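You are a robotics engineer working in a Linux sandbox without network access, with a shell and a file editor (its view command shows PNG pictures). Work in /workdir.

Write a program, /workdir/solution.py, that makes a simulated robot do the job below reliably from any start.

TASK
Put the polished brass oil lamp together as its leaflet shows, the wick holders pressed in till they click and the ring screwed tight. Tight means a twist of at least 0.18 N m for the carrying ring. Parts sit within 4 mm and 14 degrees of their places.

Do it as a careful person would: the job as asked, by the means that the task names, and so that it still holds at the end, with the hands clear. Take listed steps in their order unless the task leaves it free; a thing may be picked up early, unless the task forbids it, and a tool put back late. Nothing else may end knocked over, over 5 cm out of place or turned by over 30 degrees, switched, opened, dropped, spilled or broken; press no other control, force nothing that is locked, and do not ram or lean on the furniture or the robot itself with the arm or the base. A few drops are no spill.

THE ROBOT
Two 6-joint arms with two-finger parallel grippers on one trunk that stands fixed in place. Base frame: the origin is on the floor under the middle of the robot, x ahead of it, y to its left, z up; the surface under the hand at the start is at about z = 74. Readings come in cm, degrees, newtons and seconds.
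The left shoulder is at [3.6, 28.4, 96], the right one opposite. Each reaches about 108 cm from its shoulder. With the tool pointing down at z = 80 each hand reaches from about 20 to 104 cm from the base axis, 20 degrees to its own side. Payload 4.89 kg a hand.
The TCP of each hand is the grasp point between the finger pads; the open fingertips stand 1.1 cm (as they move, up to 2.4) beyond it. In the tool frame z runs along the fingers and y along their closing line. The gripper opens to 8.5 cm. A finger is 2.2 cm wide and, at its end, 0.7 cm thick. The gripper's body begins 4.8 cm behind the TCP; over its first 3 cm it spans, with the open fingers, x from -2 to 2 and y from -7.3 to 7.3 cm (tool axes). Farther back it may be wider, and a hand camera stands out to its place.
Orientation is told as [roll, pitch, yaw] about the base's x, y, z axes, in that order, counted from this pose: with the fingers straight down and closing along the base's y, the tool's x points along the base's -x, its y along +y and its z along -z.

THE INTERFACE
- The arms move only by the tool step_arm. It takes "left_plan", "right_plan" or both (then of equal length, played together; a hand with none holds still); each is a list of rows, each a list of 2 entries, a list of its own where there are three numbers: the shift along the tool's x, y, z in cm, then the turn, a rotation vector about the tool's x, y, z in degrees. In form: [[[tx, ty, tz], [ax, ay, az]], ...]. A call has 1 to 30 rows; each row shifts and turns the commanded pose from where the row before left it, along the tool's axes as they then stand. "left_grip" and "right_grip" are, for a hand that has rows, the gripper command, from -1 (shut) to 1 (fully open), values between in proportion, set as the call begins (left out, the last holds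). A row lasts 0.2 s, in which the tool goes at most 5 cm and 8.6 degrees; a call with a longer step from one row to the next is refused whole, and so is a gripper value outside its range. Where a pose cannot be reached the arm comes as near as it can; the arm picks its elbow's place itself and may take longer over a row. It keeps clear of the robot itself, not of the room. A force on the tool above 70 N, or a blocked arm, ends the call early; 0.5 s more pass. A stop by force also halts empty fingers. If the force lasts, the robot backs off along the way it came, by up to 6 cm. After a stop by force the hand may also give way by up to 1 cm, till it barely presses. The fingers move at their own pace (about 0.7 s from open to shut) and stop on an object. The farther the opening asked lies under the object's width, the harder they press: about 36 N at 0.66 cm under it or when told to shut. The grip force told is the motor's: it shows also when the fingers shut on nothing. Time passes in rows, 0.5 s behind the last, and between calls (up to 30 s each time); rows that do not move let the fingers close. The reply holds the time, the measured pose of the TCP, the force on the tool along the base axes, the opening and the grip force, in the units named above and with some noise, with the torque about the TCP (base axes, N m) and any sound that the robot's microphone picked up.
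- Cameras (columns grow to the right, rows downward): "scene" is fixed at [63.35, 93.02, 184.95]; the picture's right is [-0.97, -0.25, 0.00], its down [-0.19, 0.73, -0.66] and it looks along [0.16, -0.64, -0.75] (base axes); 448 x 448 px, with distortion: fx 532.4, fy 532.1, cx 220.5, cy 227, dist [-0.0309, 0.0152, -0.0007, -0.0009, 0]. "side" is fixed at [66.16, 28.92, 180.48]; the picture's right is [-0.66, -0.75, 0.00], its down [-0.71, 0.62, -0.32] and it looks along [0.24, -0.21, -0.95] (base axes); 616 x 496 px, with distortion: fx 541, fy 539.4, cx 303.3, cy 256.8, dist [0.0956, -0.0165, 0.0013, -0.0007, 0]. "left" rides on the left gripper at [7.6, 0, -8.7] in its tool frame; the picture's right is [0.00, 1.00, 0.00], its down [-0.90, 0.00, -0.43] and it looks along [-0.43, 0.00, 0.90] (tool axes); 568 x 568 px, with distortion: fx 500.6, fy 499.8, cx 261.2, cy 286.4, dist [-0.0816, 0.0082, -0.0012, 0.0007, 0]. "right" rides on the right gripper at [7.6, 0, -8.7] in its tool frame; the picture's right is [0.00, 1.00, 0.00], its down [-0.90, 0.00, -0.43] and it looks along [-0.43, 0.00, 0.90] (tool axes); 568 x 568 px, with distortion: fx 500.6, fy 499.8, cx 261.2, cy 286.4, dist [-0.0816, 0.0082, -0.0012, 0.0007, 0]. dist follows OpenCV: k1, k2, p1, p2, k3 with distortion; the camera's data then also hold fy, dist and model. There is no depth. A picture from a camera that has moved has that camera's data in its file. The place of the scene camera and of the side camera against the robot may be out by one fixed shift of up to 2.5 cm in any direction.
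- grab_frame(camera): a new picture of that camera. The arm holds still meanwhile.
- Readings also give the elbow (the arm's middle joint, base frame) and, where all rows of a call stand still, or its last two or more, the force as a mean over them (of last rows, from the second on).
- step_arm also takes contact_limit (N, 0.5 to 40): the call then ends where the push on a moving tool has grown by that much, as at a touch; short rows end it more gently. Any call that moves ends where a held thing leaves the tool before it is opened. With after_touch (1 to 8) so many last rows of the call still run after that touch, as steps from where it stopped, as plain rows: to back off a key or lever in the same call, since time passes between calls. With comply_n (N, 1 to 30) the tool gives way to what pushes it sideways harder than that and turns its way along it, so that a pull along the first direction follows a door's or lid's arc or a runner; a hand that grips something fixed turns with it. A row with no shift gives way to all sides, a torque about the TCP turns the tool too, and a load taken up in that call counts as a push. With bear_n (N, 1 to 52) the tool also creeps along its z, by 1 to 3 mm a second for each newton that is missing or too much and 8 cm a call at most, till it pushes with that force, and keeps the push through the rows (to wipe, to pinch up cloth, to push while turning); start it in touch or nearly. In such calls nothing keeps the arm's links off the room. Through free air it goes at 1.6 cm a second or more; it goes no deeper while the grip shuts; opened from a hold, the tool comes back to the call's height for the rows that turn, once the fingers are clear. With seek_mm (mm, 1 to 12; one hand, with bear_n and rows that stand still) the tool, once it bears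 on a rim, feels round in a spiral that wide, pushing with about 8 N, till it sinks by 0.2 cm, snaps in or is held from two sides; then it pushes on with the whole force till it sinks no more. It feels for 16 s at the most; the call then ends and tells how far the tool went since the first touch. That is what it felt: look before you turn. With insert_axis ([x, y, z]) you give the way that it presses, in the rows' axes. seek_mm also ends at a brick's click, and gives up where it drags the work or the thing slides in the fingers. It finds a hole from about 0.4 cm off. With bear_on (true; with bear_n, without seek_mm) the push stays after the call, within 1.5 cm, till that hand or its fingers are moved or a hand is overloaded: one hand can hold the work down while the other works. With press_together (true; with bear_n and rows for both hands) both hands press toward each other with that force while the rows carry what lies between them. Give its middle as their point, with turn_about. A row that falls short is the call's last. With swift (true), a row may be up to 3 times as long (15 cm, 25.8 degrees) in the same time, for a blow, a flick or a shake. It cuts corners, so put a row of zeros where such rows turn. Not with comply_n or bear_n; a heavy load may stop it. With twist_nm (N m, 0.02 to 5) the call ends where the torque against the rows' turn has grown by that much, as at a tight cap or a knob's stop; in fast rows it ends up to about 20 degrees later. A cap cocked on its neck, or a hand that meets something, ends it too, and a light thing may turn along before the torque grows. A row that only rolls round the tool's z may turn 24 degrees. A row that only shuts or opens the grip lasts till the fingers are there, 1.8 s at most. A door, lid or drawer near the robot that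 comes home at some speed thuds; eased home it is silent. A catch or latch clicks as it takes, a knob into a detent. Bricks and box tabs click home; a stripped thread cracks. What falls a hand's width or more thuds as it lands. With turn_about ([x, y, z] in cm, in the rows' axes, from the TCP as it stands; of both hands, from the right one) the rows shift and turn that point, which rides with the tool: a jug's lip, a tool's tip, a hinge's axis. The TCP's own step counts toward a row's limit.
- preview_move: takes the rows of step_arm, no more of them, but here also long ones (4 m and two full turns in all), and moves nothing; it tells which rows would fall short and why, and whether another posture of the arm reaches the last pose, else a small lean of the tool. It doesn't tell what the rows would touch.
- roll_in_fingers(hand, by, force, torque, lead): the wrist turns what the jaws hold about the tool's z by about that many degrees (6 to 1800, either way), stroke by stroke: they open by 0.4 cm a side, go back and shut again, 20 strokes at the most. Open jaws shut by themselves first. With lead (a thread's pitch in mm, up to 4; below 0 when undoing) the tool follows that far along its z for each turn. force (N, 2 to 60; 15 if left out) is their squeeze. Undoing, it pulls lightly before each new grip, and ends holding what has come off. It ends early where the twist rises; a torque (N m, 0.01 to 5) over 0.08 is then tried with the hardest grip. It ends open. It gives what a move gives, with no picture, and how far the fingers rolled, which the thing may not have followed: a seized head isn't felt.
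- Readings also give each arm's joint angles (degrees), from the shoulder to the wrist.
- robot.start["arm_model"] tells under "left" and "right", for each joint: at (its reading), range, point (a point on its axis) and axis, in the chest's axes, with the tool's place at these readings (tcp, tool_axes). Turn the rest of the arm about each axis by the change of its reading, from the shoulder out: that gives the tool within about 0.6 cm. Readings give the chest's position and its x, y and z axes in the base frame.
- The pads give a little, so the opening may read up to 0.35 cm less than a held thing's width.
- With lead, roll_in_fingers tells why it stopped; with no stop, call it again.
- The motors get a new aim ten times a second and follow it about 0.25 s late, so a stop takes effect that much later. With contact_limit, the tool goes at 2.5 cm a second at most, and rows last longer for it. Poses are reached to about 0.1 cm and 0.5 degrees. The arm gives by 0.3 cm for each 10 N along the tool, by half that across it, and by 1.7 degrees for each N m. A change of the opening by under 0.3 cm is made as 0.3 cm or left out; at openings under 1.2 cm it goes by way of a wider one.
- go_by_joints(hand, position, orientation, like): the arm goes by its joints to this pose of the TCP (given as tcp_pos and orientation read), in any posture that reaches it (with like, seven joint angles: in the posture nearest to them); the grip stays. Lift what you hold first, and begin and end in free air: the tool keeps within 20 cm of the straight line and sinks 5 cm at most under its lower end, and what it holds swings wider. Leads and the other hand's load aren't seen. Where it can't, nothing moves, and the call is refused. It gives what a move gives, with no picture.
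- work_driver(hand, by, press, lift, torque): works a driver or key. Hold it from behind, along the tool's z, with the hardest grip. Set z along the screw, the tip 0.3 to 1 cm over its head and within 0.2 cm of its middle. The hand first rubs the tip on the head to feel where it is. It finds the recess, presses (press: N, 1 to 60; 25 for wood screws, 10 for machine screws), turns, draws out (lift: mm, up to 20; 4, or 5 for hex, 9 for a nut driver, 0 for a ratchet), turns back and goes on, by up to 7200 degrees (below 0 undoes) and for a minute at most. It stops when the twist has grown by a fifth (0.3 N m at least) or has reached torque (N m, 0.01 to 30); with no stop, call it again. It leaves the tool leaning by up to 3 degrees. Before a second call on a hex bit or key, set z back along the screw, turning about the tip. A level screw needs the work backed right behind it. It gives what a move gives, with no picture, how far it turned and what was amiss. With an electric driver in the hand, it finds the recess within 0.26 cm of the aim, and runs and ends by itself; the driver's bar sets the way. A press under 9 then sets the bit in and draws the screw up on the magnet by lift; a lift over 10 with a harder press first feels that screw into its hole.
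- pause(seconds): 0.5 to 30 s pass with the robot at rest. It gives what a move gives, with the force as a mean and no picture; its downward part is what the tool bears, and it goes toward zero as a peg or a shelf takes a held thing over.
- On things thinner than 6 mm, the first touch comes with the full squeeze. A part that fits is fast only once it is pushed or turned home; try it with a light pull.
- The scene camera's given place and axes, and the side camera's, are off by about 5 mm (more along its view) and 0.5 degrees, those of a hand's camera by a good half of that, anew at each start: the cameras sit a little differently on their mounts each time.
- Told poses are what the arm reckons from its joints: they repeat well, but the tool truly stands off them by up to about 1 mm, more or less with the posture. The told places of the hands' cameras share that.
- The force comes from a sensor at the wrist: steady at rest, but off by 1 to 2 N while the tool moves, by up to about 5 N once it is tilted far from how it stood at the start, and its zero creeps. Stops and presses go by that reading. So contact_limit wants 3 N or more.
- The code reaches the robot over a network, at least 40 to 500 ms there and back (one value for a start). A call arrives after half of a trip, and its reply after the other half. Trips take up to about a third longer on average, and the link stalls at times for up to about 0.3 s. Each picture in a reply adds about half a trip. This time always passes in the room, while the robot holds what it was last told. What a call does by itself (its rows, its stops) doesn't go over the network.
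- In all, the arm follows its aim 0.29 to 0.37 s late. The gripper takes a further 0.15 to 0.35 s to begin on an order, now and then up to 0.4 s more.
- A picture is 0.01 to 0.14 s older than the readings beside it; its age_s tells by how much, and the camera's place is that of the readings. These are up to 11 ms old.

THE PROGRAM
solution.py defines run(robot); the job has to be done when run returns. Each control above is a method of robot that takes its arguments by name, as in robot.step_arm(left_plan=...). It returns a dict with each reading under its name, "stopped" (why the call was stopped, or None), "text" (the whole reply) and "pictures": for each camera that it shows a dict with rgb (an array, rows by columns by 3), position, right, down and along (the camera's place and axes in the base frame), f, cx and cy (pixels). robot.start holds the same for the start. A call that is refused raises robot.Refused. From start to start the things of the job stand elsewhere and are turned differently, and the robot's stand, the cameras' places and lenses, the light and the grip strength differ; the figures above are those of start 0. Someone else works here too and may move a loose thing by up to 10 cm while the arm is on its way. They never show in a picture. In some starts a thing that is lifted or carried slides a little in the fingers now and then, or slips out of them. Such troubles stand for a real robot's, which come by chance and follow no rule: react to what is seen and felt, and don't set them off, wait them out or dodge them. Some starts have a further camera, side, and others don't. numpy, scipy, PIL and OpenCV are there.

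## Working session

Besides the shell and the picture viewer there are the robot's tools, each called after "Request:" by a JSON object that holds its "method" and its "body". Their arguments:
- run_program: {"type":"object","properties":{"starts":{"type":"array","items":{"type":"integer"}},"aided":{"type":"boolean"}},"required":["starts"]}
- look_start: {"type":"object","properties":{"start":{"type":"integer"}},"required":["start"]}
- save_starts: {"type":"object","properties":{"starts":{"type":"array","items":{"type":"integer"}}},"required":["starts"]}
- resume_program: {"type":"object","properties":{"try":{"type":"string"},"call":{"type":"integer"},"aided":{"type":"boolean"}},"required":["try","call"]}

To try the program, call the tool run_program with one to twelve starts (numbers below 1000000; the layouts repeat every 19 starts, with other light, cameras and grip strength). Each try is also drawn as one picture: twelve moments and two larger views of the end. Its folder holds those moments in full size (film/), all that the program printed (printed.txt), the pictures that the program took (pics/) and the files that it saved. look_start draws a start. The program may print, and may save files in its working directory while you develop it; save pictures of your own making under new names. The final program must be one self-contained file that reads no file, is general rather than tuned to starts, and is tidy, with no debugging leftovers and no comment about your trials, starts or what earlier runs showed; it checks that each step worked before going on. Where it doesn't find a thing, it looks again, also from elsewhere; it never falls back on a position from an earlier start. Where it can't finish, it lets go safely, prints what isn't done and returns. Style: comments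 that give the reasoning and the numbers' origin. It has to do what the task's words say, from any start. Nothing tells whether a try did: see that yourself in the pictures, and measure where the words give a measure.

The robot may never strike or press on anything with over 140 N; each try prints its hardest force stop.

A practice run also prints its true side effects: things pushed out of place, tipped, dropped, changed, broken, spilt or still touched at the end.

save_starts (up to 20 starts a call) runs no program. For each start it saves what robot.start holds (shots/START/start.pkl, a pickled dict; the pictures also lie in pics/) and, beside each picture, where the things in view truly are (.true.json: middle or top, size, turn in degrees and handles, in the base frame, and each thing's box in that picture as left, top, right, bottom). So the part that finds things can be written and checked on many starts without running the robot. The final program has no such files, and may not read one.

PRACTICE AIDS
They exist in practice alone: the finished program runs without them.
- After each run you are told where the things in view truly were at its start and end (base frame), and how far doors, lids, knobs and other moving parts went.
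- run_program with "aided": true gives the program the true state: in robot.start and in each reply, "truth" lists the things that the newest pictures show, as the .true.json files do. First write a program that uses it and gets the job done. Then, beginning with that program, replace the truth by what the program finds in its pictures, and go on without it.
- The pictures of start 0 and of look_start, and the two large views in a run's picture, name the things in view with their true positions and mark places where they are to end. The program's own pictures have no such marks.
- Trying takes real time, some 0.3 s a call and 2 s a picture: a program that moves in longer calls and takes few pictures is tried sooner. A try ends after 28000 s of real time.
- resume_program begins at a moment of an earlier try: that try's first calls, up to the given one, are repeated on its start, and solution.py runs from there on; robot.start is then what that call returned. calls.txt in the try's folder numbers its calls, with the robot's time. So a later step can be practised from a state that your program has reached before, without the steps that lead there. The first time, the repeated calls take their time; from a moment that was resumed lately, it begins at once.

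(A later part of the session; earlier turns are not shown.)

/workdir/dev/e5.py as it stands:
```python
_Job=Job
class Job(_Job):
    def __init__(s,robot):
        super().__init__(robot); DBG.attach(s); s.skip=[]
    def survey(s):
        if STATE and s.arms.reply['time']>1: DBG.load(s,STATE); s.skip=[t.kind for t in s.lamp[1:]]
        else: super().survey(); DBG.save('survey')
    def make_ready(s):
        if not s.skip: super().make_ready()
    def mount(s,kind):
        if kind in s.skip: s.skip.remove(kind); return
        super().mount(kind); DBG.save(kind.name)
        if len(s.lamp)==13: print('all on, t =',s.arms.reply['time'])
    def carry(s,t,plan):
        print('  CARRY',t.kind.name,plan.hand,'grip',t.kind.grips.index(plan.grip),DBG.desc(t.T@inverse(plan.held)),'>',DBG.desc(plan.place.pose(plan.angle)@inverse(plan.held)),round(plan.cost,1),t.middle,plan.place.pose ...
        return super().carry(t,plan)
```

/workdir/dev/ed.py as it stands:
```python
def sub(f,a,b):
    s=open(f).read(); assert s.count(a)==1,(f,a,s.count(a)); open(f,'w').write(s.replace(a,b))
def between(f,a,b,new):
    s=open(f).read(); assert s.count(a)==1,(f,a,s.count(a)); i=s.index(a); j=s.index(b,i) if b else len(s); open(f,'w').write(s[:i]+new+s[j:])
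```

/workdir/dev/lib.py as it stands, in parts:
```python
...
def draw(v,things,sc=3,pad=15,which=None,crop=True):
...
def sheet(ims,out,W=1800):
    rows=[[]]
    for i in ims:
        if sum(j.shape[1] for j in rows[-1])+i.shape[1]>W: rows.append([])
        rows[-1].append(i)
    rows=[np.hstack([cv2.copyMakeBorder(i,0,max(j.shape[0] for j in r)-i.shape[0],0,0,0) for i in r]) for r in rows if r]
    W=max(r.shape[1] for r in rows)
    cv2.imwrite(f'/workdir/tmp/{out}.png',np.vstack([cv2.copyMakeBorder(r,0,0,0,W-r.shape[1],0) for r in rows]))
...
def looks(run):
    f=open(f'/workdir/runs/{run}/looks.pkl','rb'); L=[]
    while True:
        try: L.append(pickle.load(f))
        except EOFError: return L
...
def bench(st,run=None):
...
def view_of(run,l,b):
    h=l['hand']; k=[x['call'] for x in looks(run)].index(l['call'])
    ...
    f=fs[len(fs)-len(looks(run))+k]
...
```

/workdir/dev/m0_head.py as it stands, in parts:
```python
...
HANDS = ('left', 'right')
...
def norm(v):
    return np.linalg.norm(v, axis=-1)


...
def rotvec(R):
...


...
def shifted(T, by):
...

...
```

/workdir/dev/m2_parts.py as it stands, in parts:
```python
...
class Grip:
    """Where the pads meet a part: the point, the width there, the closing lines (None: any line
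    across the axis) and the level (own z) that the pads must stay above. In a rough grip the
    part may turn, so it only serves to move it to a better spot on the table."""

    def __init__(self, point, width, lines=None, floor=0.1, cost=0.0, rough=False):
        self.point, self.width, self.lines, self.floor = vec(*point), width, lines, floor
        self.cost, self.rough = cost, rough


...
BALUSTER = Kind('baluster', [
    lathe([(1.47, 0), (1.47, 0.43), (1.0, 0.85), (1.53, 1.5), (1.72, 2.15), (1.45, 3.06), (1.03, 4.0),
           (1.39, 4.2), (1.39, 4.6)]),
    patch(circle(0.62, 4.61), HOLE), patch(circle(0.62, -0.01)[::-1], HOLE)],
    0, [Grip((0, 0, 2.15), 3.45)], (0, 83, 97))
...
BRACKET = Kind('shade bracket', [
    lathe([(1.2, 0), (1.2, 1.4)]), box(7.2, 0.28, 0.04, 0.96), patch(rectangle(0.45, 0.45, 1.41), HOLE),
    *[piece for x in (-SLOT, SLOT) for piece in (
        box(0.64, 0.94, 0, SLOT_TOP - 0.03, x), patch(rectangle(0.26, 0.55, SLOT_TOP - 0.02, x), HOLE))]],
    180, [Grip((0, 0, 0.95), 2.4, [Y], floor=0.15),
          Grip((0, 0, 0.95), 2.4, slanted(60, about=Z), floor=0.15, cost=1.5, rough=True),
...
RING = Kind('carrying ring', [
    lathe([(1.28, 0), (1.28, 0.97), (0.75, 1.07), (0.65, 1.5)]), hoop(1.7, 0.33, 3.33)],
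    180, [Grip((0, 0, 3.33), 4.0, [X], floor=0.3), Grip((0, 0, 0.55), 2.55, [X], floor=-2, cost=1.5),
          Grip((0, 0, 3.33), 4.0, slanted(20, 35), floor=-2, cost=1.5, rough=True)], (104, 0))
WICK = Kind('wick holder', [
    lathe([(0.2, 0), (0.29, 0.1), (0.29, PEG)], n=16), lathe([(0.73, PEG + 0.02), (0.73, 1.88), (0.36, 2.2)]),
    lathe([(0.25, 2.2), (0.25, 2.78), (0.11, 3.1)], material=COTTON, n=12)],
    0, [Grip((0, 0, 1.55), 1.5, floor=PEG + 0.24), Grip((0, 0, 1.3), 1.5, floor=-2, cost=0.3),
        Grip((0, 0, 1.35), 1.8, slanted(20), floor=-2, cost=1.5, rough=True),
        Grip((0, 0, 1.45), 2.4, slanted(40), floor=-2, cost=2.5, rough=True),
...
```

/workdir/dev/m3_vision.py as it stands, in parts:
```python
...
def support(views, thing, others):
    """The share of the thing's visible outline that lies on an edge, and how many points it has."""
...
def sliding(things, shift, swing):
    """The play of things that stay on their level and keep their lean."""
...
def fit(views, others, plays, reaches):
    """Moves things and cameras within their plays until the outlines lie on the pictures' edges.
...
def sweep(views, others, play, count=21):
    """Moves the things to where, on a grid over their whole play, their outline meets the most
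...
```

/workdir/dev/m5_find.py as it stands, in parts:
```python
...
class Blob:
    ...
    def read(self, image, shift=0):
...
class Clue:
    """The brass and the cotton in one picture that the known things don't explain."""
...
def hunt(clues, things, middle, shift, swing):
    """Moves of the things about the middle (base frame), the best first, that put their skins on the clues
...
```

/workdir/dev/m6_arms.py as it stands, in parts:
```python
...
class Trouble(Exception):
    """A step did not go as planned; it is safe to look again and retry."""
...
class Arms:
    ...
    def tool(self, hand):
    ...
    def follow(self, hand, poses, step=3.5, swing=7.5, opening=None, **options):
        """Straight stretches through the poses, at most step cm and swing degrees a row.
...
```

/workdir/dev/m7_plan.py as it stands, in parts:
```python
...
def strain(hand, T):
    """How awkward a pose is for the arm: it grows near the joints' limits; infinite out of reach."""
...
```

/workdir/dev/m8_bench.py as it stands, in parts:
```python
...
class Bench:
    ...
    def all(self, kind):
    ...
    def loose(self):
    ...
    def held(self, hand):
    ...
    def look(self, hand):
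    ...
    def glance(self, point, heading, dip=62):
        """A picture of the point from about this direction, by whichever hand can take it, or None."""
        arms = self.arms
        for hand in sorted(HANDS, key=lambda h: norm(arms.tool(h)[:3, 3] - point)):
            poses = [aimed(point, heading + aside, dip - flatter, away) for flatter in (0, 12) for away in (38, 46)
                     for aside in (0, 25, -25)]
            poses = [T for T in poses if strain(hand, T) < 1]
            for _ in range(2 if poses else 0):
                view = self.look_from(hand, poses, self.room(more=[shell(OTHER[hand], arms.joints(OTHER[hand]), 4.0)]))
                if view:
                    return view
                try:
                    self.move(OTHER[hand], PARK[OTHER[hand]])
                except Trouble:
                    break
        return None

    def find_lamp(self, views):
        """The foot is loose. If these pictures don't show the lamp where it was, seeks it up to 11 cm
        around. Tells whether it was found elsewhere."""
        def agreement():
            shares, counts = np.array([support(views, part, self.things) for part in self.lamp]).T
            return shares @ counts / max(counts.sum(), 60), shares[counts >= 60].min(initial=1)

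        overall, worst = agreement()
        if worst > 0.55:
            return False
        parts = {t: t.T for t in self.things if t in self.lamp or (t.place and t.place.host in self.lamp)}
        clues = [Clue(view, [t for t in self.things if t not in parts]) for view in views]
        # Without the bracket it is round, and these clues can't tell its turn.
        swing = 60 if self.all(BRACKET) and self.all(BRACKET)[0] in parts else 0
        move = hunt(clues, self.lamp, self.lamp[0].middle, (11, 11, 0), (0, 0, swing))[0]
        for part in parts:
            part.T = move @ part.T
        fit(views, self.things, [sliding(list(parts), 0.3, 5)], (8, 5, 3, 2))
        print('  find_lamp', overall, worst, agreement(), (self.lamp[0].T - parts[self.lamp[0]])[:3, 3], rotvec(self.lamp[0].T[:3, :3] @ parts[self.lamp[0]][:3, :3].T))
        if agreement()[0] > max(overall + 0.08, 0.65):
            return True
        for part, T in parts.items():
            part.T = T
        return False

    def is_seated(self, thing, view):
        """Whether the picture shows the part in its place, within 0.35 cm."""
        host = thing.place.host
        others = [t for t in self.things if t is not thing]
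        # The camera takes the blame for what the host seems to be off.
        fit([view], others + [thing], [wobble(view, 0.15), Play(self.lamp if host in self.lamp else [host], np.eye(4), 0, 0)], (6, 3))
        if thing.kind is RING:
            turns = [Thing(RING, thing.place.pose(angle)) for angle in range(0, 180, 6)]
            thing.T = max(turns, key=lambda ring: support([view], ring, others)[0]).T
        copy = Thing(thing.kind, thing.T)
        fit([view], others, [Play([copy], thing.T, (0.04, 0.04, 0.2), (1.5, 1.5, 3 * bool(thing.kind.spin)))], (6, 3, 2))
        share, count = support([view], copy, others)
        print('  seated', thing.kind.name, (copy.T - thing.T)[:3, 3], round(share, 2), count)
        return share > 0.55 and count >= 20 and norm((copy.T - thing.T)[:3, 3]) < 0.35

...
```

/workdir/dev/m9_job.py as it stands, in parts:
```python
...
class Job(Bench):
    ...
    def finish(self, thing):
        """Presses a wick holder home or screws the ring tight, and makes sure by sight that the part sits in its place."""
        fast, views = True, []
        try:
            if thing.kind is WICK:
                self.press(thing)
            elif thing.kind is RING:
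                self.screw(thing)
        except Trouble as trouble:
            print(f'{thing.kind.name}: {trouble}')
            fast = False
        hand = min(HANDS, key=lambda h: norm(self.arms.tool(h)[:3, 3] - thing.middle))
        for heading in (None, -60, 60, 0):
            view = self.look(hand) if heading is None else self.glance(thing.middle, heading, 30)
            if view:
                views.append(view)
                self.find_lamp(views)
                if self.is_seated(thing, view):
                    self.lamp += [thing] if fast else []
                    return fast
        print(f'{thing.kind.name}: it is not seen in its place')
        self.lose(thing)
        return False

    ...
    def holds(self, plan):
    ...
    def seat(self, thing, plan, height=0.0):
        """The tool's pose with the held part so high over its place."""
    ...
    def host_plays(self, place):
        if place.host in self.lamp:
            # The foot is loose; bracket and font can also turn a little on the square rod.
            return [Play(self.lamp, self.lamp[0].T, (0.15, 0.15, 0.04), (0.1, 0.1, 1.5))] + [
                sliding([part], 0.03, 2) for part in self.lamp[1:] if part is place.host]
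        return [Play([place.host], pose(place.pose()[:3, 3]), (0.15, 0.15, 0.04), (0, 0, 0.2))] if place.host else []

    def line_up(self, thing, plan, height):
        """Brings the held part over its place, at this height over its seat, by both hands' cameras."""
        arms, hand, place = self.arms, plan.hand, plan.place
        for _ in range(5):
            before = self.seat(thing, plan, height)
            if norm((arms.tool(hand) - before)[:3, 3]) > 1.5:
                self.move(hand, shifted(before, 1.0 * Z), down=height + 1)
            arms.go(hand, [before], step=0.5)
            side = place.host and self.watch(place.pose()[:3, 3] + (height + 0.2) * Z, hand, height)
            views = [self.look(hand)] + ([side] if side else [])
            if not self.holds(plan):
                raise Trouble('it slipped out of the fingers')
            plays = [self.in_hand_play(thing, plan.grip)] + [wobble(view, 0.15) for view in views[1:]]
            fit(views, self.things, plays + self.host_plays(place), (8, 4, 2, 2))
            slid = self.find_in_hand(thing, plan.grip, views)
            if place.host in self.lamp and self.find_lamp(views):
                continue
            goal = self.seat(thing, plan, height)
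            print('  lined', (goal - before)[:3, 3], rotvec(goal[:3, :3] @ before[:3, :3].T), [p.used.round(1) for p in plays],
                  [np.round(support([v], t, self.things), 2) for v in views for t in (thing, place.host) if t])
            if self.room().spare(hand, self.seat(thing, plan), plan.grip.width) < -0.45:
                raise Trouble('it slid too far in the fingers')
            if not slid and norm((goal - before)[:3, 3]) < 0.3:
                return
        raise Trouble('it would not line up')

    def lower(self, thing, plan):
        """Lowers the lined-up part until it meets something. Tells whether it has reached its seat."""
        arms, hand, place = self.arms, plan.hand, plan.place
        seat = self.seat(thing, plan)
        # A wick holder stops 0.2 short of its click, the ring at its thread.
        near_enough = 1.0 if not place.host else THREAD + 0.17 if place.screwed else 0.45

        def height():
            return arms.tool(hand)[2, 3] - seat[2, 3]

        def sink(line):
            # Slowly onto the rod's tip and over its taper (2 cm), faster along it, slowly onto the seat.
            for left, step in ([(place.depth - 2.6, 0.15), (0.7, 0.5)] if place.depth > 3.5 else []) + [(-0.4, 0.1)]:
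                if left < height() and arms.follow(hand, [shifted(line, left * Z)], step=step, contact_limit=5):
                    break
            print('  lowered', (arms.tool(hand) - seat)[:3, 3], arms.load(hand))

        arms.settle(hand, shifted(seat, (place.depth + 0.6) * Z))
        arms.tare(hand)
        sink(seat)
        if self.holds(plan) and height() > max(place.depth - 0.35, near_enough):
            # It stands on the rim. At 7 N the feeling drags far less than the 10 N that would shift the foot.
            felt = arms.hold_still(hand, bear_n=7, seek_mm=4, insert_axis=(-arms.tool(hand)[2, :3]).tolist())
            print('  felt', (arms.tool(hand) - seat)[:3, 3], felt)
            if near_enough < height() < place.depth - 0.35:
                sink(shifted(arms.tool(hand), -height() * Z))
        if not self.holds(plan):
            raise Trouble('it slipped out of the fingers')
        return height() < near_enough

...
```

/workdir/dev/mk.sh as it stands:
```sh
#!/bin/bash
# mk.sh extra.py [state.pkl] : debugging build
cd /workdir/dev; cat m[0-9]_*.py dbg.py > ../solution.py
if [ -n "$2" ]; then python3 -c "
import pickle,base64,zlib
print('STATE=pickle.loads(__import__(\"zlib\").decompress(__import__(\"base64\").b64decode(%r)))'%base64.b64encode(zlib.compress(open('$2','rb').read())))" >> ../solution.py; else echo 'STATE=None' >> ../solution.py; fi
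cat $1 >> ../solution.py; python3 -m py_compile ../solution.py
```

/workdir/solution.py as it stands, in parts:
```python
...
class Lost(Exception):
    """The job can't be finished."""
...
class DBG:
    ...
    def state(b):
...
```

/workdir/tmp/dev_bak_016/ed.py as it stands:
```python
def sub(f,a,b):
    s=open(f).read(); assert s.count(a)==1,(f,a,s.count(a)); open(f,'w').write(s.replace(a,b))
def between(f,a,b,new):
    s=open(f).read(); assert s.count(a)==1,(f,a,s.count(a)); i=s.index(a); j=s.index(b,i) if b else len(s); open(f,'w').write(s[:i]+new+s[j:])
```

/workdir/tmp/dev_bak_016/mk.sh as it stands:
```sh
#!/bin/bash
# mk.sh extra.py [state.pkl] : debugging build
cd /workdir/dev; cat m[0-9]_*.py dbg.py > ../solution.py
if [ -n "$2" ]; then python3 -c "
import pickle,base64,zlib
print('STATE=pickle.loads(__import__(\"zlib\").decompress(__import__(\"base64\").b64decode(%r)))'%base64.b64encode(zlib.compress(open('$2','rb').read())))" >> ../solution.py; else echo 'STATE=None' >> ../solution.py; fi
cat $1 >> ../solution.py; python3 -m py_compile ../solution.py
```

```bash
cd /workdir/dev; cat > /tmp/p2.py <<'EOF'
exec(open('/workdir/dev/ed.py').read())
between('m8_bench.py',"    def find_lamp(self, views):","    def is_seated(",'''    def agreement(self, views):
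        """The share of the lamp's outline that lies on edges in these pictures, and that of its worst part."""
        shares, counts = np.array([support(views, part, self.things) for part in self.lamp]).T
        return (shares @ counts + 20) / (counts.sum() + 40), shares[counts >= 60].min(initial=1)

    def find_lamp(self, views, far=False):
        """The foot is loose. If these pictures don't show the lamp where it was, seeks it close by or,
        in pictures from afar, up to 11 cm around. Tells whether it was found elsewhere."""
        overall, worst = self.agreement(views)
        if worst > 0.55:
            return False
        parts = {t: t.T for t in self.lamp + [t for t in self.things if t.place and t.place.host in self.lamp]}
        # Without the bracket the lamp is all but round, and its turn can't be told.
        swing = 15 * any(part.kind is BRACKET for part in parts)
        for widely in (False, True) if far else (False,):
            if widely:
                clues = [Clue(view, [t for t in self.things if t not in parts]) for view in views]
                move = hunt(clues, self.lamp, self.lamp[0].middle, (11, 11, 0), (0, 0, 4 * swing))[0]
                for part in parts:
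                    part.T = move @ part.T
            else:
                sweep(views, self.things, sliding(list(parts), 1.0, swing))
            fit(views, self.things, [sliding(list(parts), 0.3, 5)], (8, 5, 3, 2))
            print('  find_lamp', widely, round(overall, 2), round(worst, 2), np.round(self.agreement(views), 2), (self.lamp[0].T - parts[self.lamp[0]])[:3, 3], rotvec(self.lamp[0].T[:3, :3] @ parts[self.lamp[0]][:3, :3].T))
            if self.agreement(views)[0] > max(overall + 0.08, 0.65):
                return True
            for part, T in parts.items():
                part.T = T
        return False

    def seek_lamp(self):
        """Looks at the lamp's place from afar and from several sides, until the lamp is seen."""
        views = []
        for heading in (0, 60, -60, 30, -30):
            view = self.glance(self.lamp[0].middle, heading, 50)
            views = views[-2:] + [view] if view else views
            if len(views) > 1 and (self.find_lamp(views, far=True) or self.agreement(views)[0] > 0.6):
                return
        raise Trouble('the lamp is not seen where it stood')

''')
sub('m8_bench.py','''        """A picture of the point from about this direction, by whichever hand can take it, or None."""
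        arms = self.arms
        for hand in sorted(HANDS, key=lambda h: norm(arms.tool(h)[:3, 3] - point)):''','''        """A picture of the point from about this direction, by whichever empty hand can take it, or None."""
        arms = self.arms
        for hand in sorted((h for h in HANDS if not self.held(h)), key=lambda h: norm(arms.tool(h)[:3, 3] - point)):''')
sub('m9_job.py','''                self.move(hand, shifted(before, 1.0 * Z), down=height + 1)
''','''                above = 1.0 if strain(hand, shifted(before, Z)) < np.inf else 0.2
                self.move(hand, shifted(before, above * Z), down=height + above)
''')
sub('m9_job.py','''            if place.host in self.lamp and self.find_lamp(views):
                continue
''','''            if place.host in self.lamp:
                if self.find_lamp(views):
                    continue
                if self.agreement(views)[0] < 0.35:
                    self.seek_lamp()
                    continue
''')
sub('m9_job.py','''        def sink(line):
            # Slowly onto the rod's tip and over its taper (2 cm), faster along it, slowly onto the seat.
            for left, step in ([(place.depth - 2.6, 0.15), (0.7, 0.5)] if place.depth > 3.5 else []) + [(-0.4, 0.1)]:
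                if left < height() and arms.follow(hand, [shifted(line, left * Z)], step=step, contact_limit=5):
                    break
''','''        def on_rim():
            return self.holds(plan) and height() > max(place.depth - 0.35, near_enough)

        def sink(line, push=5):
            # Slowly onto the rod's tip and over its taper (2 cm), faster along it, slowly onto the seat.
            for left, step in ([(place.depth - 2.6, 0.15), (0.7, 0.5)] if place.depth > 3.5 else []) + [(-0.4, 0.1)]:
                if left < height() and arms.follow(hand, [shifted(line, left * Z)], step=step, contact_limit=push):
                    break
''')
sub('m9_job.py','''        if self.holds(plan) and height() > max(place.depth - 0.35, near_enough):
            # It stands on the rim. At 7 N the feeling drags far less than the 10 N that would shift the foot.
''','''        if on_rim():
            # A chamfer may lead it in under a firmer push. Feeling round a hole that it has entered would drag the lamp.
            sink(seat, 11)
        if on_rim():
''')
sub('m9_job.py','''        fast, views = True, []
        try:
            if thing.kind is WICK:
''','''        fast, views = True, []
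        hand = min(HANDS, key=lambda h: norm(self.arms.tool(h)[:3, 3] - thing.middle))
        try:
            if thing.kind is WICK:
                self.find_lamp([self.look(hand)])
''')
sub('m9_job.py','''                self.find_lamp(views)
                if self.is_seated(thing, view):''','''                self.find_lamp(views, far=len(views) > 2)
                if self.is_seated(thing, view):''')
EOF
python3 /tmp/p2.py; sed -n '/def finish/,/def carry/p' m9_job.py
```

```text
    def finish(self, thing):
        """Presses a wick holder home or screws the ring tight, and makes sure by sight that the part sits in its place."""
        fast, views = True, []
        hand = min(HANDS, key=lambda h: norm(self.arms.tool(h)[:3, 3] - thing.middle))
        try:
            if thing.kind is WICK:
                self.find_lamp([self.look(hand)])
                self.press(thing)
            elif thing.kind is RING:
                self.screw(thing)
        except Trouble as trouble:
            print(f'{thing.kind.name}: {trouble}')
            fast = False
        hand = min(HANDS, key=lambda h: norm(self.arms.tool(h)[:3, 3] - thing.middle))
        for heading in (None, -60, 60, 0):
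            view = self.look(hand) if heading is None else self.glance(thing.middle, heading, 30)
            if view:
                views.append(view)
                self.find_lamp(views, far=len(views) > 2)
                if self.is_seated(thing, view):
                    self.lamp += [thing] if fast else []
                    return fast
        print(f'{thing.kind.name}: it is not seen in its place')
        self.lose(thing)
        return False

    def carry(self, thing, plan):
```

```bash
cd /workdir/dev; ls ../runs/016_start107/*.pkl; cat > mkt.sh <<'EOF'
#!/bin/bash
# mkt.sh state.pkl N 'python statements run on the loaded job s' : debugging build that stops after N mounts
cd /workdir/dev; ./mk.sh e5.py $1
cat >> ../solution.py <<EOT
_Job2=Job
class Job(_Job2):
    left=$2
    def survey(s):
        super().survey()
        $3
    def mount(s,kind):
        if kind not in s.skip:
            if s.left==0: raise Lost('test ends')
            s.left-=1
        super().mount(kind)
EOT
python3 -m py_compile ../solution.py
EOF
chmod +x mkt.sh; ./mkt.sh ../runs/016_start108/state_78.pkl 1 pass
```

```text
../runs/016_start107/looks.pkl
../runs/016_start107/state_110.pkl
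../runs/016_start107/state_133.pkl
../runs/016_start107/state_155.pkl
../runs/016_start107/state_264.pkl
../runs/016_start107/state_297.pkl
../runs/016_start107/state_337.pkl
../runs/016_start107/state_369.pkl
../runs/016_start107/state_38.pkl
../runs/016_start107/state_404.pkl
../runs/016_start107/state_423.pkl
../runs/016_start107/state_442.pkl
../runs/016_start107/state_71.pkl
../runs/016_start107/state_89.pkl
```

Request:
{"method": "resume_program", "body": {"try": "016_start108", "call": 78, "aided": true}}

```text
start 108: the program ran to its end; ended at 224 s after 27 calls; force stops 0; side effects: none; picture: runs/017_start108/film.png
truly, at the start (base frame, cm): baluster middle [70.4, 58.4, 76.3], turned -118.0 degrees; drip pan middle [80.2, 36.3, 74.9], turned -8.0 degrees; shade bracket middle [101.2, 54.9, 74.7], turned -52.0 degrees; oil font middle [65.8, 13.7, 75.8], turned -23.0 degrees; font lid middle [67.9, 50.0, 76.1], turned 0.0 degrees; lamp shade middle [85.0, -19.2, 78.6], turned -90.0 degrees; lamp shade middle [85.0, -24.8, 78.6], turned -90.0 degrees; wick holder middle [86.1, -5.5, 74.7], turned -159.0 degrees; wick holder middle [72.5, -17.0, 74.7], turned -60.0 degrees; wick holder middle [89.0, -12.7, 74.7], turned -175.0 degrees; wick holder middle [76.0, -1.0, 74.7], turned 133.0 degrees; carrying ring middle [78.9, -7.7, 74.9], turned -64.0 degrees; lamp foot middle [81.0, 15.0, 83.5], turned -90.0 degrees
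truly, at the end (base frame, cm): baluster middle [81.1, 15.0, 78.9], turned -158.0 degrees; drip pan middle [81.0, 15.0, 82.1], turned -18.0 degrees; shade bracket middle [81.0, 15.0, 83.7], turned -86.0 degrees; oil font middle [65.8, 13.7, 75.8], turned -23.0 degrees; font lid middle [67.9, 50.0, 76.1], turned 0.0 degrees; lamp shade middle [85.0, -19.2, 78.6], turned -90.0 degrees; lamp shade middle [85.0, -24.8, 78.6], turned -90.0 degrees; wick holder middle [86.1, -5.5, 74.7], turned -159.0 degrees; wick holder middle [72.5, -17.0, 74.7], turned -60.0 degrees; wick holder middle [89.0, -12.7, 74.7], turned -175.0 degrees; wick holder middle [76.0, -1.0, 74.7], turned 133.0 degrees; carrying ring middle [78.9, -7.7, 74.9], turned -64.0 degrees
80 shade bracket: it is not where it was
103 Stopped: test ends. Not done: oil font, font lid, carrying ring, wick holder, wick holder, wick holder, wick holder, lamp shade, lamp shade.
```

```bash
cd /workdir; cut -c1-230 runs/017_start108/log.txt | tail -38; cd dev; ./mkt.sh ../runs/016_start107/state_38.pkl 1 "s.lamp[0].T=shifted(s.lamp[0].T,vec(5,-7,0)); s.skip=[None]"
```

```text
81 172.1 L 9 {'grip': 1.0} [91.26, 55.05, 99.17] h-0 l2 F [0.2, -0.3, -0.4] [0.04, 0.02, 0.0] 8.52  
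82 picture left UNKNOWN shade bracket [109.6, 55.6, 74.7] t0 y-54.0
#   seated shade bracket [ 0. -0.  0.] 0.0 0
#   detected shade bracket [109.52  55.67  74.7 ] [0.98]
83 174.6 L 7 {'grip': 1.0} [94.16, 48.02, 99.15] h45 l2 F [-0.2, -0.8, -0.2] [0.1, -0.02, 0.0] 8.52  
84 picture left
#   seated shade bracket [ 0. -0.  0.] 0.0 0
#   detected shade bracket [109.51  55.66  74.7 ] [0.98 0.99]
#   CARRY shade bracket left grip 1 h-24 l48 > h-56 l48 4.0 [109.51  55.66  74.7 ] [81.03 15.06 82.96]
85 180.2 L 13 {'grip': 0.08} [108.48, 56.05, 82.01] h-24 l48 F [2.0, -0.8, -0.2] [0.02, 0.14, 0.0] 4.64  
86 picture left
#   seen shade bracket [0.04 0.02 0.  ] 0.99 389
87 182.9 L 4 {'contact_limit': 6} [108.67, 56.09, 77.72] h-24 l48 F [2.4, -0.4, 0.3] [0.0, 0.25, -0.07] 4.64  
88 184.5 L 4 {'contact_limit': 5} [108.65, 56.13, 76.96] h-24 l48 F [2.3, -0.4, -0.1] [-0.03, 0.18, -0.05] 4.64  
#   down None [0.03 0.04 0.02]
89 186.0 L 1 {'grip': -1.0} [108.64, 56.13, 76.94] h-24 l48 F [2.21, -0.41, -0.25] [-0.02, 0.14, -0.04] 2.48  
90 186.9 L 1  [108.64, 56.13, 76.94] h-24 l48 F [2.21, -0.28, -0.27] [-0.03, 0.14, -0.03] 2.48  
91 188.7 L 5  [108.69, 56.11, 81.87] h-24 l48 F [2.1, -0.7, -0.7] [0.01, 0.2, -0.03] 2.48  
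92 picture left HELD shade bracket [-0.08  0.    0.02] tilt +0
#   held 2.48 [ 0.02 -0.04 -0.01] [ 0.17 -0.15  0.08] (0.9153605015673981, 319)
93 195.2 L 26  [80.32, 15.98, 97.78] h-56 l48 F [2.1, 0.3, -1.5] [-0.12, 0.13, -0.19] 2.48  
94 196.6 L 3  [80.41, 15.92, 96.45] h-56 l48 F [1.8, -0.5, -1.9] [-0.06, 0.1, -0.12] 2.48  
95 198.4 R 5 {'grip': 1.0} [76.51, -1.81, 101.67] h75 l50 F [-1.2, 2.8, -0.2] [-0.22, -0.13, -0.22] 8.52  
96 picture right HELD shade bracket [0.02 0.11 0.03] tilt +0
97 picture left
#   lined [-0.05  0.    0.  ] [ 0.   -0.1   0.04] [array([ 0.1,  0.4, -0.1, -0.2,  0. , -0.1]), array([-0.3,  0.2,  0.7, -0.3, -0.1,  0.1])] [array([  0.98, 318.  ]), array([  1., 127.]), array([  0.94, 109.  ]), array([  0.79, 12
98 204.5 L 22 {'contact_limit': 5} [80.41, 15.89, 93.21] h-55 l48 F [2.0, 0.0, -1.3] [-0.07, 0.18, -0.2] 2.48  
99 208.1 L 14 {'contact_limit': 5} [80.39, 15.91, 86.63] h-56 l48 F [2.0, -2.6, -0.6] [-0.13, 0.1, -0.19] 2.48  
100 211.2 L 12 {'contact_limit': 5} [80.4, 15.9, 85.95] h-56 l48 F [1.8, -0.9, -0.7] [-0.12, 0.09, -0.15] 2.48 stopped in row 12 (left hand): TOUCH 
#   lowered [0.04 0.01 0.04] [ 0.  -0.6  1.3]
101 212.5 L 1 {'grip': 0.08} [80.37, 15.99, 85.95] h-56 l48 F [1.62, -0.62, -0.62] [-0.05, 0.05, -0.1] 4.56  
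102 214.5 L 6  [80.44, 16.01, 97.5] h-56 l48 F [1.9, -0.3, -1.3] [-0.09, 0.06, -0.17] 4.56  
103 picture left
#   seated shade bracket [ 0.   -0.01  0.02] 1.0 112
#   == state shade bracket at call 103
# Stopped: test ends. Not done: oil font, font lid, carrying ring, wick holder, wick holder, wick holder, wick holder, lamp shade, lamp shade.
104 218.8 L 16  [47.75, 51.9, 105.8] h0 l0 F [0.5, -0.3, -0.4] [0.04, 0.07, 0.01] 4.56  
105 223.7 R 20  [47.9, -52.05, 106.03] h0 l0 F [-0.2, 0.5, 0.3] [-0.05, 0.0, 0.01] 8.52  
```

Request:
{"method": "resume_program", "body": {"try": "016_start107", "call": 38, "aided": true}}

```text
start 107: the program ran to its end; ended at 128 s after 34 calls; force stops 0; side effects: none; picture: runs/018_start107/film.png
truly, at the start (base frame, cm): baluster middle [65.9, 7.8, 76.3], turned -89.0 degrees; drip pan middle [92.5, 27.6, 74.9], turned -126.0 degrees; shade bracket middle [75.3, 33.1, 74.7], turned 96.0 degrees; oil font middle [77.2, -20.5, 75.8], turned -79.0 degrees; font lid middle [69.0, 19.6, 76.1], turned -100.0 degrees; lamp shade middle [85.0, -29.2, 78.6], turned -90.0 degrees; lamp shade middle [85.0, -34.8, 78.6], turned -90.0 degrees; wick holder middle [86.2, -13.8, 74.7], turned 50.0 degrees; wick holder middle [59.0, 1.3, 74.7], turned -43.0 degrees; wick holder middle [77.0, -36.4, 74.7], turned 109.0 degrees; wick holder middle [71.3, 10.2, 74.7], turned 77.0 degrees; carrying ring middle [81.8, -7.3, 74.9], turned 1.0 degrees; lamp foot middle [81.0, 5.0, 83.5], turned -90.0 degrees
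truly, at the end (base frame, cm): baluster middle [81.1, 4.9, 78.9], turned -93.0 degrees; drip pan middle [92.5, 27.6, 74.9], turned -126.0 degrees; shade bracket middle [75.3, 33.1, 74.7], turned 96.0 degrees; oil font middle [77.2, -20.5, 75.8], turned -79.0 degrees; font lid middle [69.0, 19.6, 76.1], turned -100.0 degrees; lamp shade middle [85.0, -29.2, 78.6], turned -90.0 degrees; lamp shade middle [85.0, -34.8, 78.6], turned -90.0 degrees; wick holder middle [86.2, -13.8, 74.7], turned 50.0 degrees; wick holder middle [59.0, 1.3, 74.7], turned -43.0 degrees; wick holder middle [77.0, -36.4, 74.7], turned 109.0 degrees; wick holder middle [71.3, 10.2, 74.7], turned 77.0 degrees; carrying ring middle [81.8, -7.3, 74.9], turned 1.0 degrees
70 Stopped: test ends. Not done: drip pan, shade bracket, oil font, font lid, carrying ring, wick holder, wick holder, wick holder, wick holder, lamp shade, lamp shade.
```

```bash
cd /workdir; cut -c1-200 runs/018_start107/log.txt | grep -v "^[0-9]* [0-9.]* [LR] " | tail -28; grep "CARRY shade bracket" -A0 runs/017_start108/log.txt
```

```text
#   CARRY baluster left grip 0 h-15 l40 > h-18 l40 1.1 [65.82  7.79 76.37] [86.   -1.98 76.66]
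40 picture left OFF lamp foot [ 5.   -6.98  0.04] tilt +0 true [81.0, 5.0, 83.5] t0 y-90.0
#   seen baluster [-0.01  0.06  0.  ] 0.76 210
#   down None [ 0.   -0.05  0.02]
46 picture left HELD baluster [-0.1   0.02  0.01] tilt +0
#   swept 0.15 [ 0.73  0.   -0.77] [0. 9. 0.] 0.4474885844748858 (0.30392156862745096, 204)
#   held 3.44 [-0.11  0.05  0.  ] [-0.41 -1.37  0.01] (0.4474885844748858, 219)
51 picture right HELD baluster [-0.25  0.12  0.11] tilt -1
52 picture left HELD baluster [-0.15  0.12  0.11] tilt -1
#   find_lamp False 0.05 0.01 [0.07 0.04] [-0.2  0.3  0. ] [0. 0. 0.]
54 picture right HELD baluster [-0.02  0.05  0.09] tilt +1
56 picture right HELD baluster [-0.11  0.06  0.09] tilt +1
#   find_lamp False 0.07 0.02 [0.09 0.05] [0.5 0.8 0. ] [0. 0. 0.]
#   find_lamp True 0.07 0.02 [0.95 1.  ] [-5.    7.02  0.  ] [ 0.    0.   -3.45]
60 picture right HELD baluster [-0.08  0.07  0.04] tilt +0
61 picture left
#   lined [-0.05 -0.05  0.04] [-0.15 -0.32  2.74] [array([ 0.5,  0.6, -0.2,  0. ,  0.1,  0. ]), array([-0.3,  0.4,  0.6, -0.2, -0.3, -0.4])] [array([  0.73, 194.  ]), array([  0.88, 226.  ]), array([ 
#   lowered [ 0.06 -0.06 -0.04] [ 0.1 -0.2  2.1]
68 picture left
#   seated baluster [-0.   -0.01  0.04] 0.93 14
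70 picture left
#   seated baluster [ 0.    0.   -0.05] 0.97 37
#   == state baluster at call 70
# Stopped: test ends. Not done: drip pan, shade bracket, oil font, font lid, carrying ring, wick holder, wick holder, wick holder, wick holder, lamp shade, lamp shade.
#   CARRY shade bracket left grip 0 h-52 l28 > h-86 l28 2.2 [101.14  55.04  74.7 ] [81.03 15.06 82.96]
--
#   CARRY shade bracket left grip 1 h-24 l48 > h-56 l48 4.0 [109.51  55.66  74.7 ] [81.03 15.06 82.96]
```

```bash
cd /workdir; grep -h "#   seen" runs/016_start*/log.txt | awk '{k=$3" "$4; if ($4 ~ /^\[/) k=$3; a[k]=a[k]" "$(NF-1)} END{for(k in a) print k, a[k]}'; grep -h "#   seated" runs/016_start*/log.txt | awk '{k=$3" "$4; if ($4 ~ /^\[/) k=$3; if ($NF>=20) a[k]=a[k]" "$(NF-1)} END{for(k in a) print "seated",k, a[k]}'; cd dev; cat > /tmp/v1.py <<'EOF'
exec(open('/workdir/dev/lib.py').read())
run='018_start107'; L=looks(run); ims=[]
for l in L[:2]:
    b=bench(l,'016_start107'); v=view_of(run,l,b); t=b.all(BALUSTER)[0]
    ims.append(draw(v,b.things,3,30,[t]))
sheet(ims,'a')
EOF
python3 /tmp/v1.py
```

```text
lamp shade  0.91 0.95 0.86 0.94 0.93 0.96 0.97 0.91 0.88 0.97 0.92 0.99 0.95 0.96
font lid  0.86 0.93 0.85 0.93 1.0 1.0 0.84 0.84 0.82
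baluster  0.97 0.97 0.91 0.98 0.96 0.98 0.97 0.96
wick holder  0.94 0.93 0.96 0.95 0.94 1.0 0.99 0.99 0.94 0.95 1.0 0.95 0.99 0.84 0.94 0.99 1.0 1.0 0.99 0.94 0.9 1.0 0.93 1.0 0.96 0.96 0.96 0.95 0.99 0.95 0.99 0.81 1.0 1.0 0.99 0.95 1.0 0.0 0.92
carrying ring  0.97 0.97 0.97 0.95 0.88 0.97 0.97 0.95 0.95 0.98 0.97 0.96 0.96 0.95 1.0 0.98 0.98 0.97 0.99 0.96 0.98
oil font  0.86 0.92 0.87 0.89 0.89 0.87 0.9
drip pan  1.0 1.0 0.99 1.0 1.0 1.0 1.0 1.0
shade bracket  0.97 0.98 0.98 0.96 0.96 0.0 1.0 0.98
seated lamp shade  0.86 0.77 0.97 0.98 0.98 0.83 0.79 0.86 0.98 0.89 0.96 0.96 0.93 0.96
seated font lid  1.0 0.98 0.97 1.0 0.96 0.98 0.98
seated baluster  0.9 1.0 1.0 1.0 1.0 0.98 1.0 1.0
seated wick holder  0.66 0.68 0.78 0.6 0.66 0.67 0.64 0.69 0.98 0.68 0.7 0.75 0.66 0.68 0.79 0.73 0.65 0.14 0.92 0.61 0.72 0.67 0.67 0.88 0.64 0.67 0.69 0.74 0.67
seated carrying ring  0.59 0.98 0.86 0.9 0.99 0.94 0.93
seated oil font  0.99 0.96 0.99 0.96 0.99 0.96 0.97
seated drip pan  0.99 1.0 1.0 1.0 1.0 1.0 1.0 1.0
seated shade bracket  0.99 1.0 0.93 0.98 0.97 0.88 1.0
```

View /workdir/tmp/a.png

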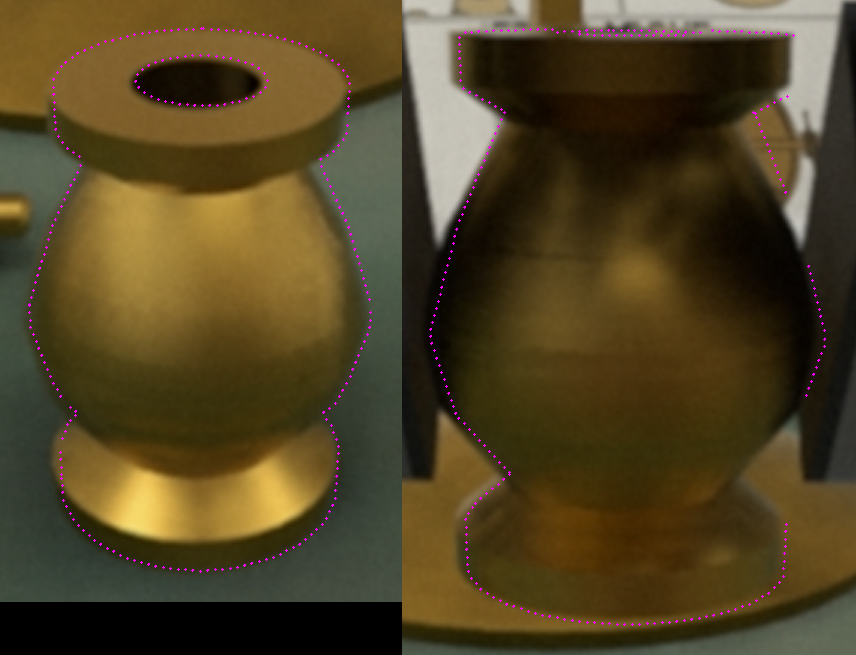

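```bash
cd /workdir/dev; cat > /tmp/v1.py <<'EOF'
exec(open('/workdir/dev/lib.py').read())
import re
ims=[]
for run in ('016_start100','016_start101','016_start105','016_start114'):
    log=open(f'/workdir/runs/{run}/log.txt').read().splitlines(); calls=[]
    for i,l in enumerate(log):
        if 'seated wick' in l or 'seated carry' in l:
            j=i
            while 'picture' not in log[j]: j-=1
            calls.append((int(log[j].split()[0]),l))
    L={l['call']:l for l in looks(run)}
    for c,line in calls[:3]:
        l=L[c]; b=bench(l,run); v=view_of(run,l,b)
        t=[t for t in b.things if t.kind in (WICK,RING) and t.place and t not in b.lamp]
        if not t: continue
        b.is_seated(t[0],v)
        ims.append(draw(v,b.things,2.5,20,t))
sheet(ims,'a',1500)
EOF
python3 /tmp/v1.py
```

```text
  seated carrying ring [-0.04  0.04  0.01] 0.72 109
  seated carrying ring [-0.03  0.    0.02] 0.98 117
  seated wick holder [-0.    0.    0.01] 0.66 86
  seated wick holder [-0.01  0.    0.01] 0.67 97
  seated carrying ring [ 0.02  0.01 -0.06] 0.9 98
  seated wick holder [ 0.   -0.01  0.04] 0.66 85
  seated wick holder [-0.   -0.01 -0.  ] 0.68 84
  seated carrying ring [ 0.03 -0.   -0.1 ] 0.92 102
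  seated wick holder [-0.01 -0.    0.01] 0.67 87
  seated wick holder [-0.01  0.    0.03] 0.69 86
```

View /workdir/tmp/a.png

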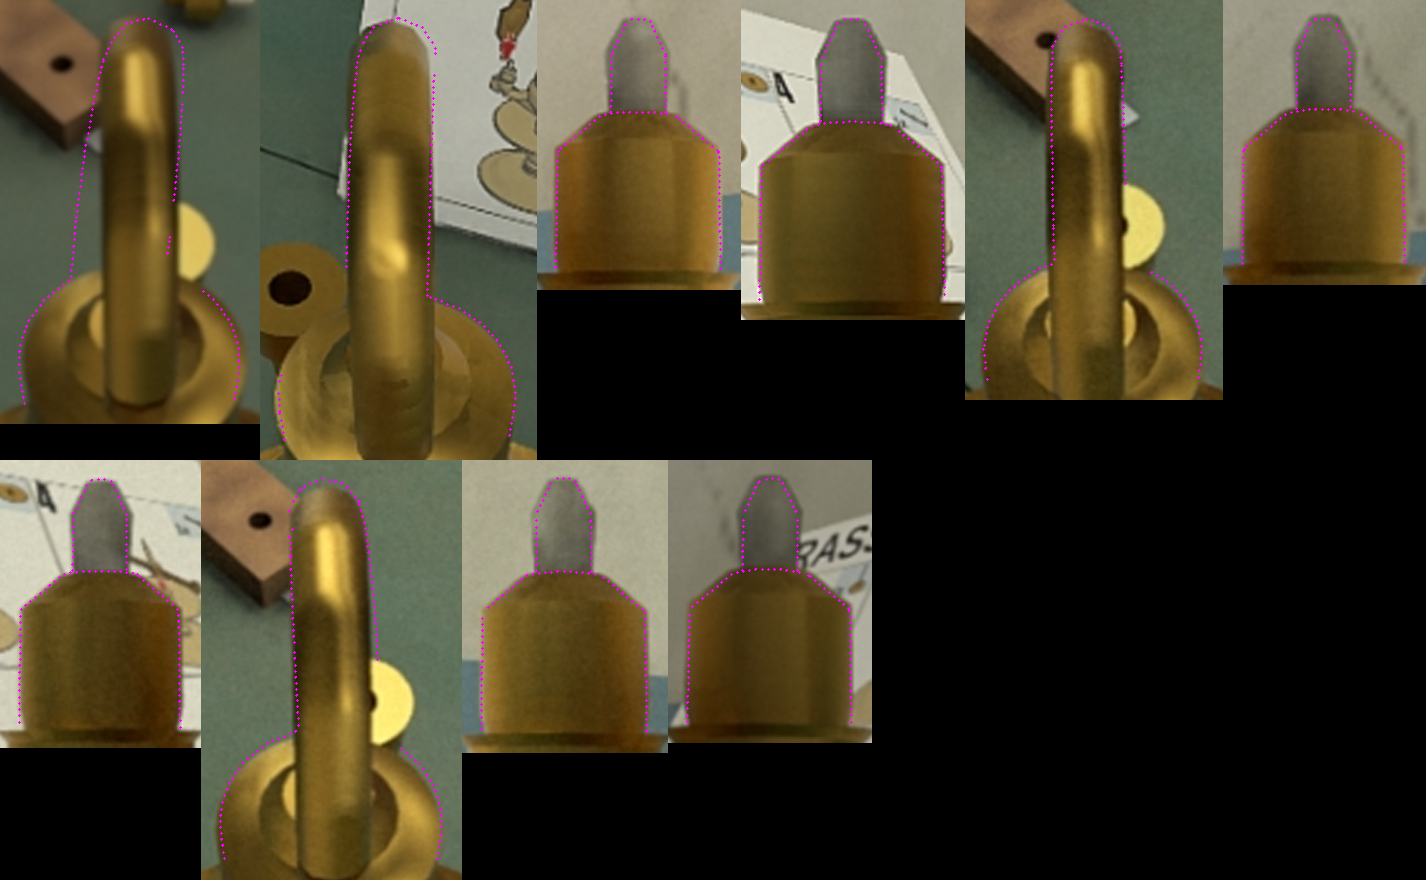

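```bash
cd /workdir/dev; python3 - <<'EOF'
exec(open('/workdir/dev/ed.py').read())
sub('m2_parts.py',"""In a rough grip the
    part may turn, so it only serves to move it to a better spot on the table.""","""In a rough grip the
    part may turn, so it only serves for carries that don't tilt it.""")
EOF
./mk.sh e5.py
```

```text
(no output)
```

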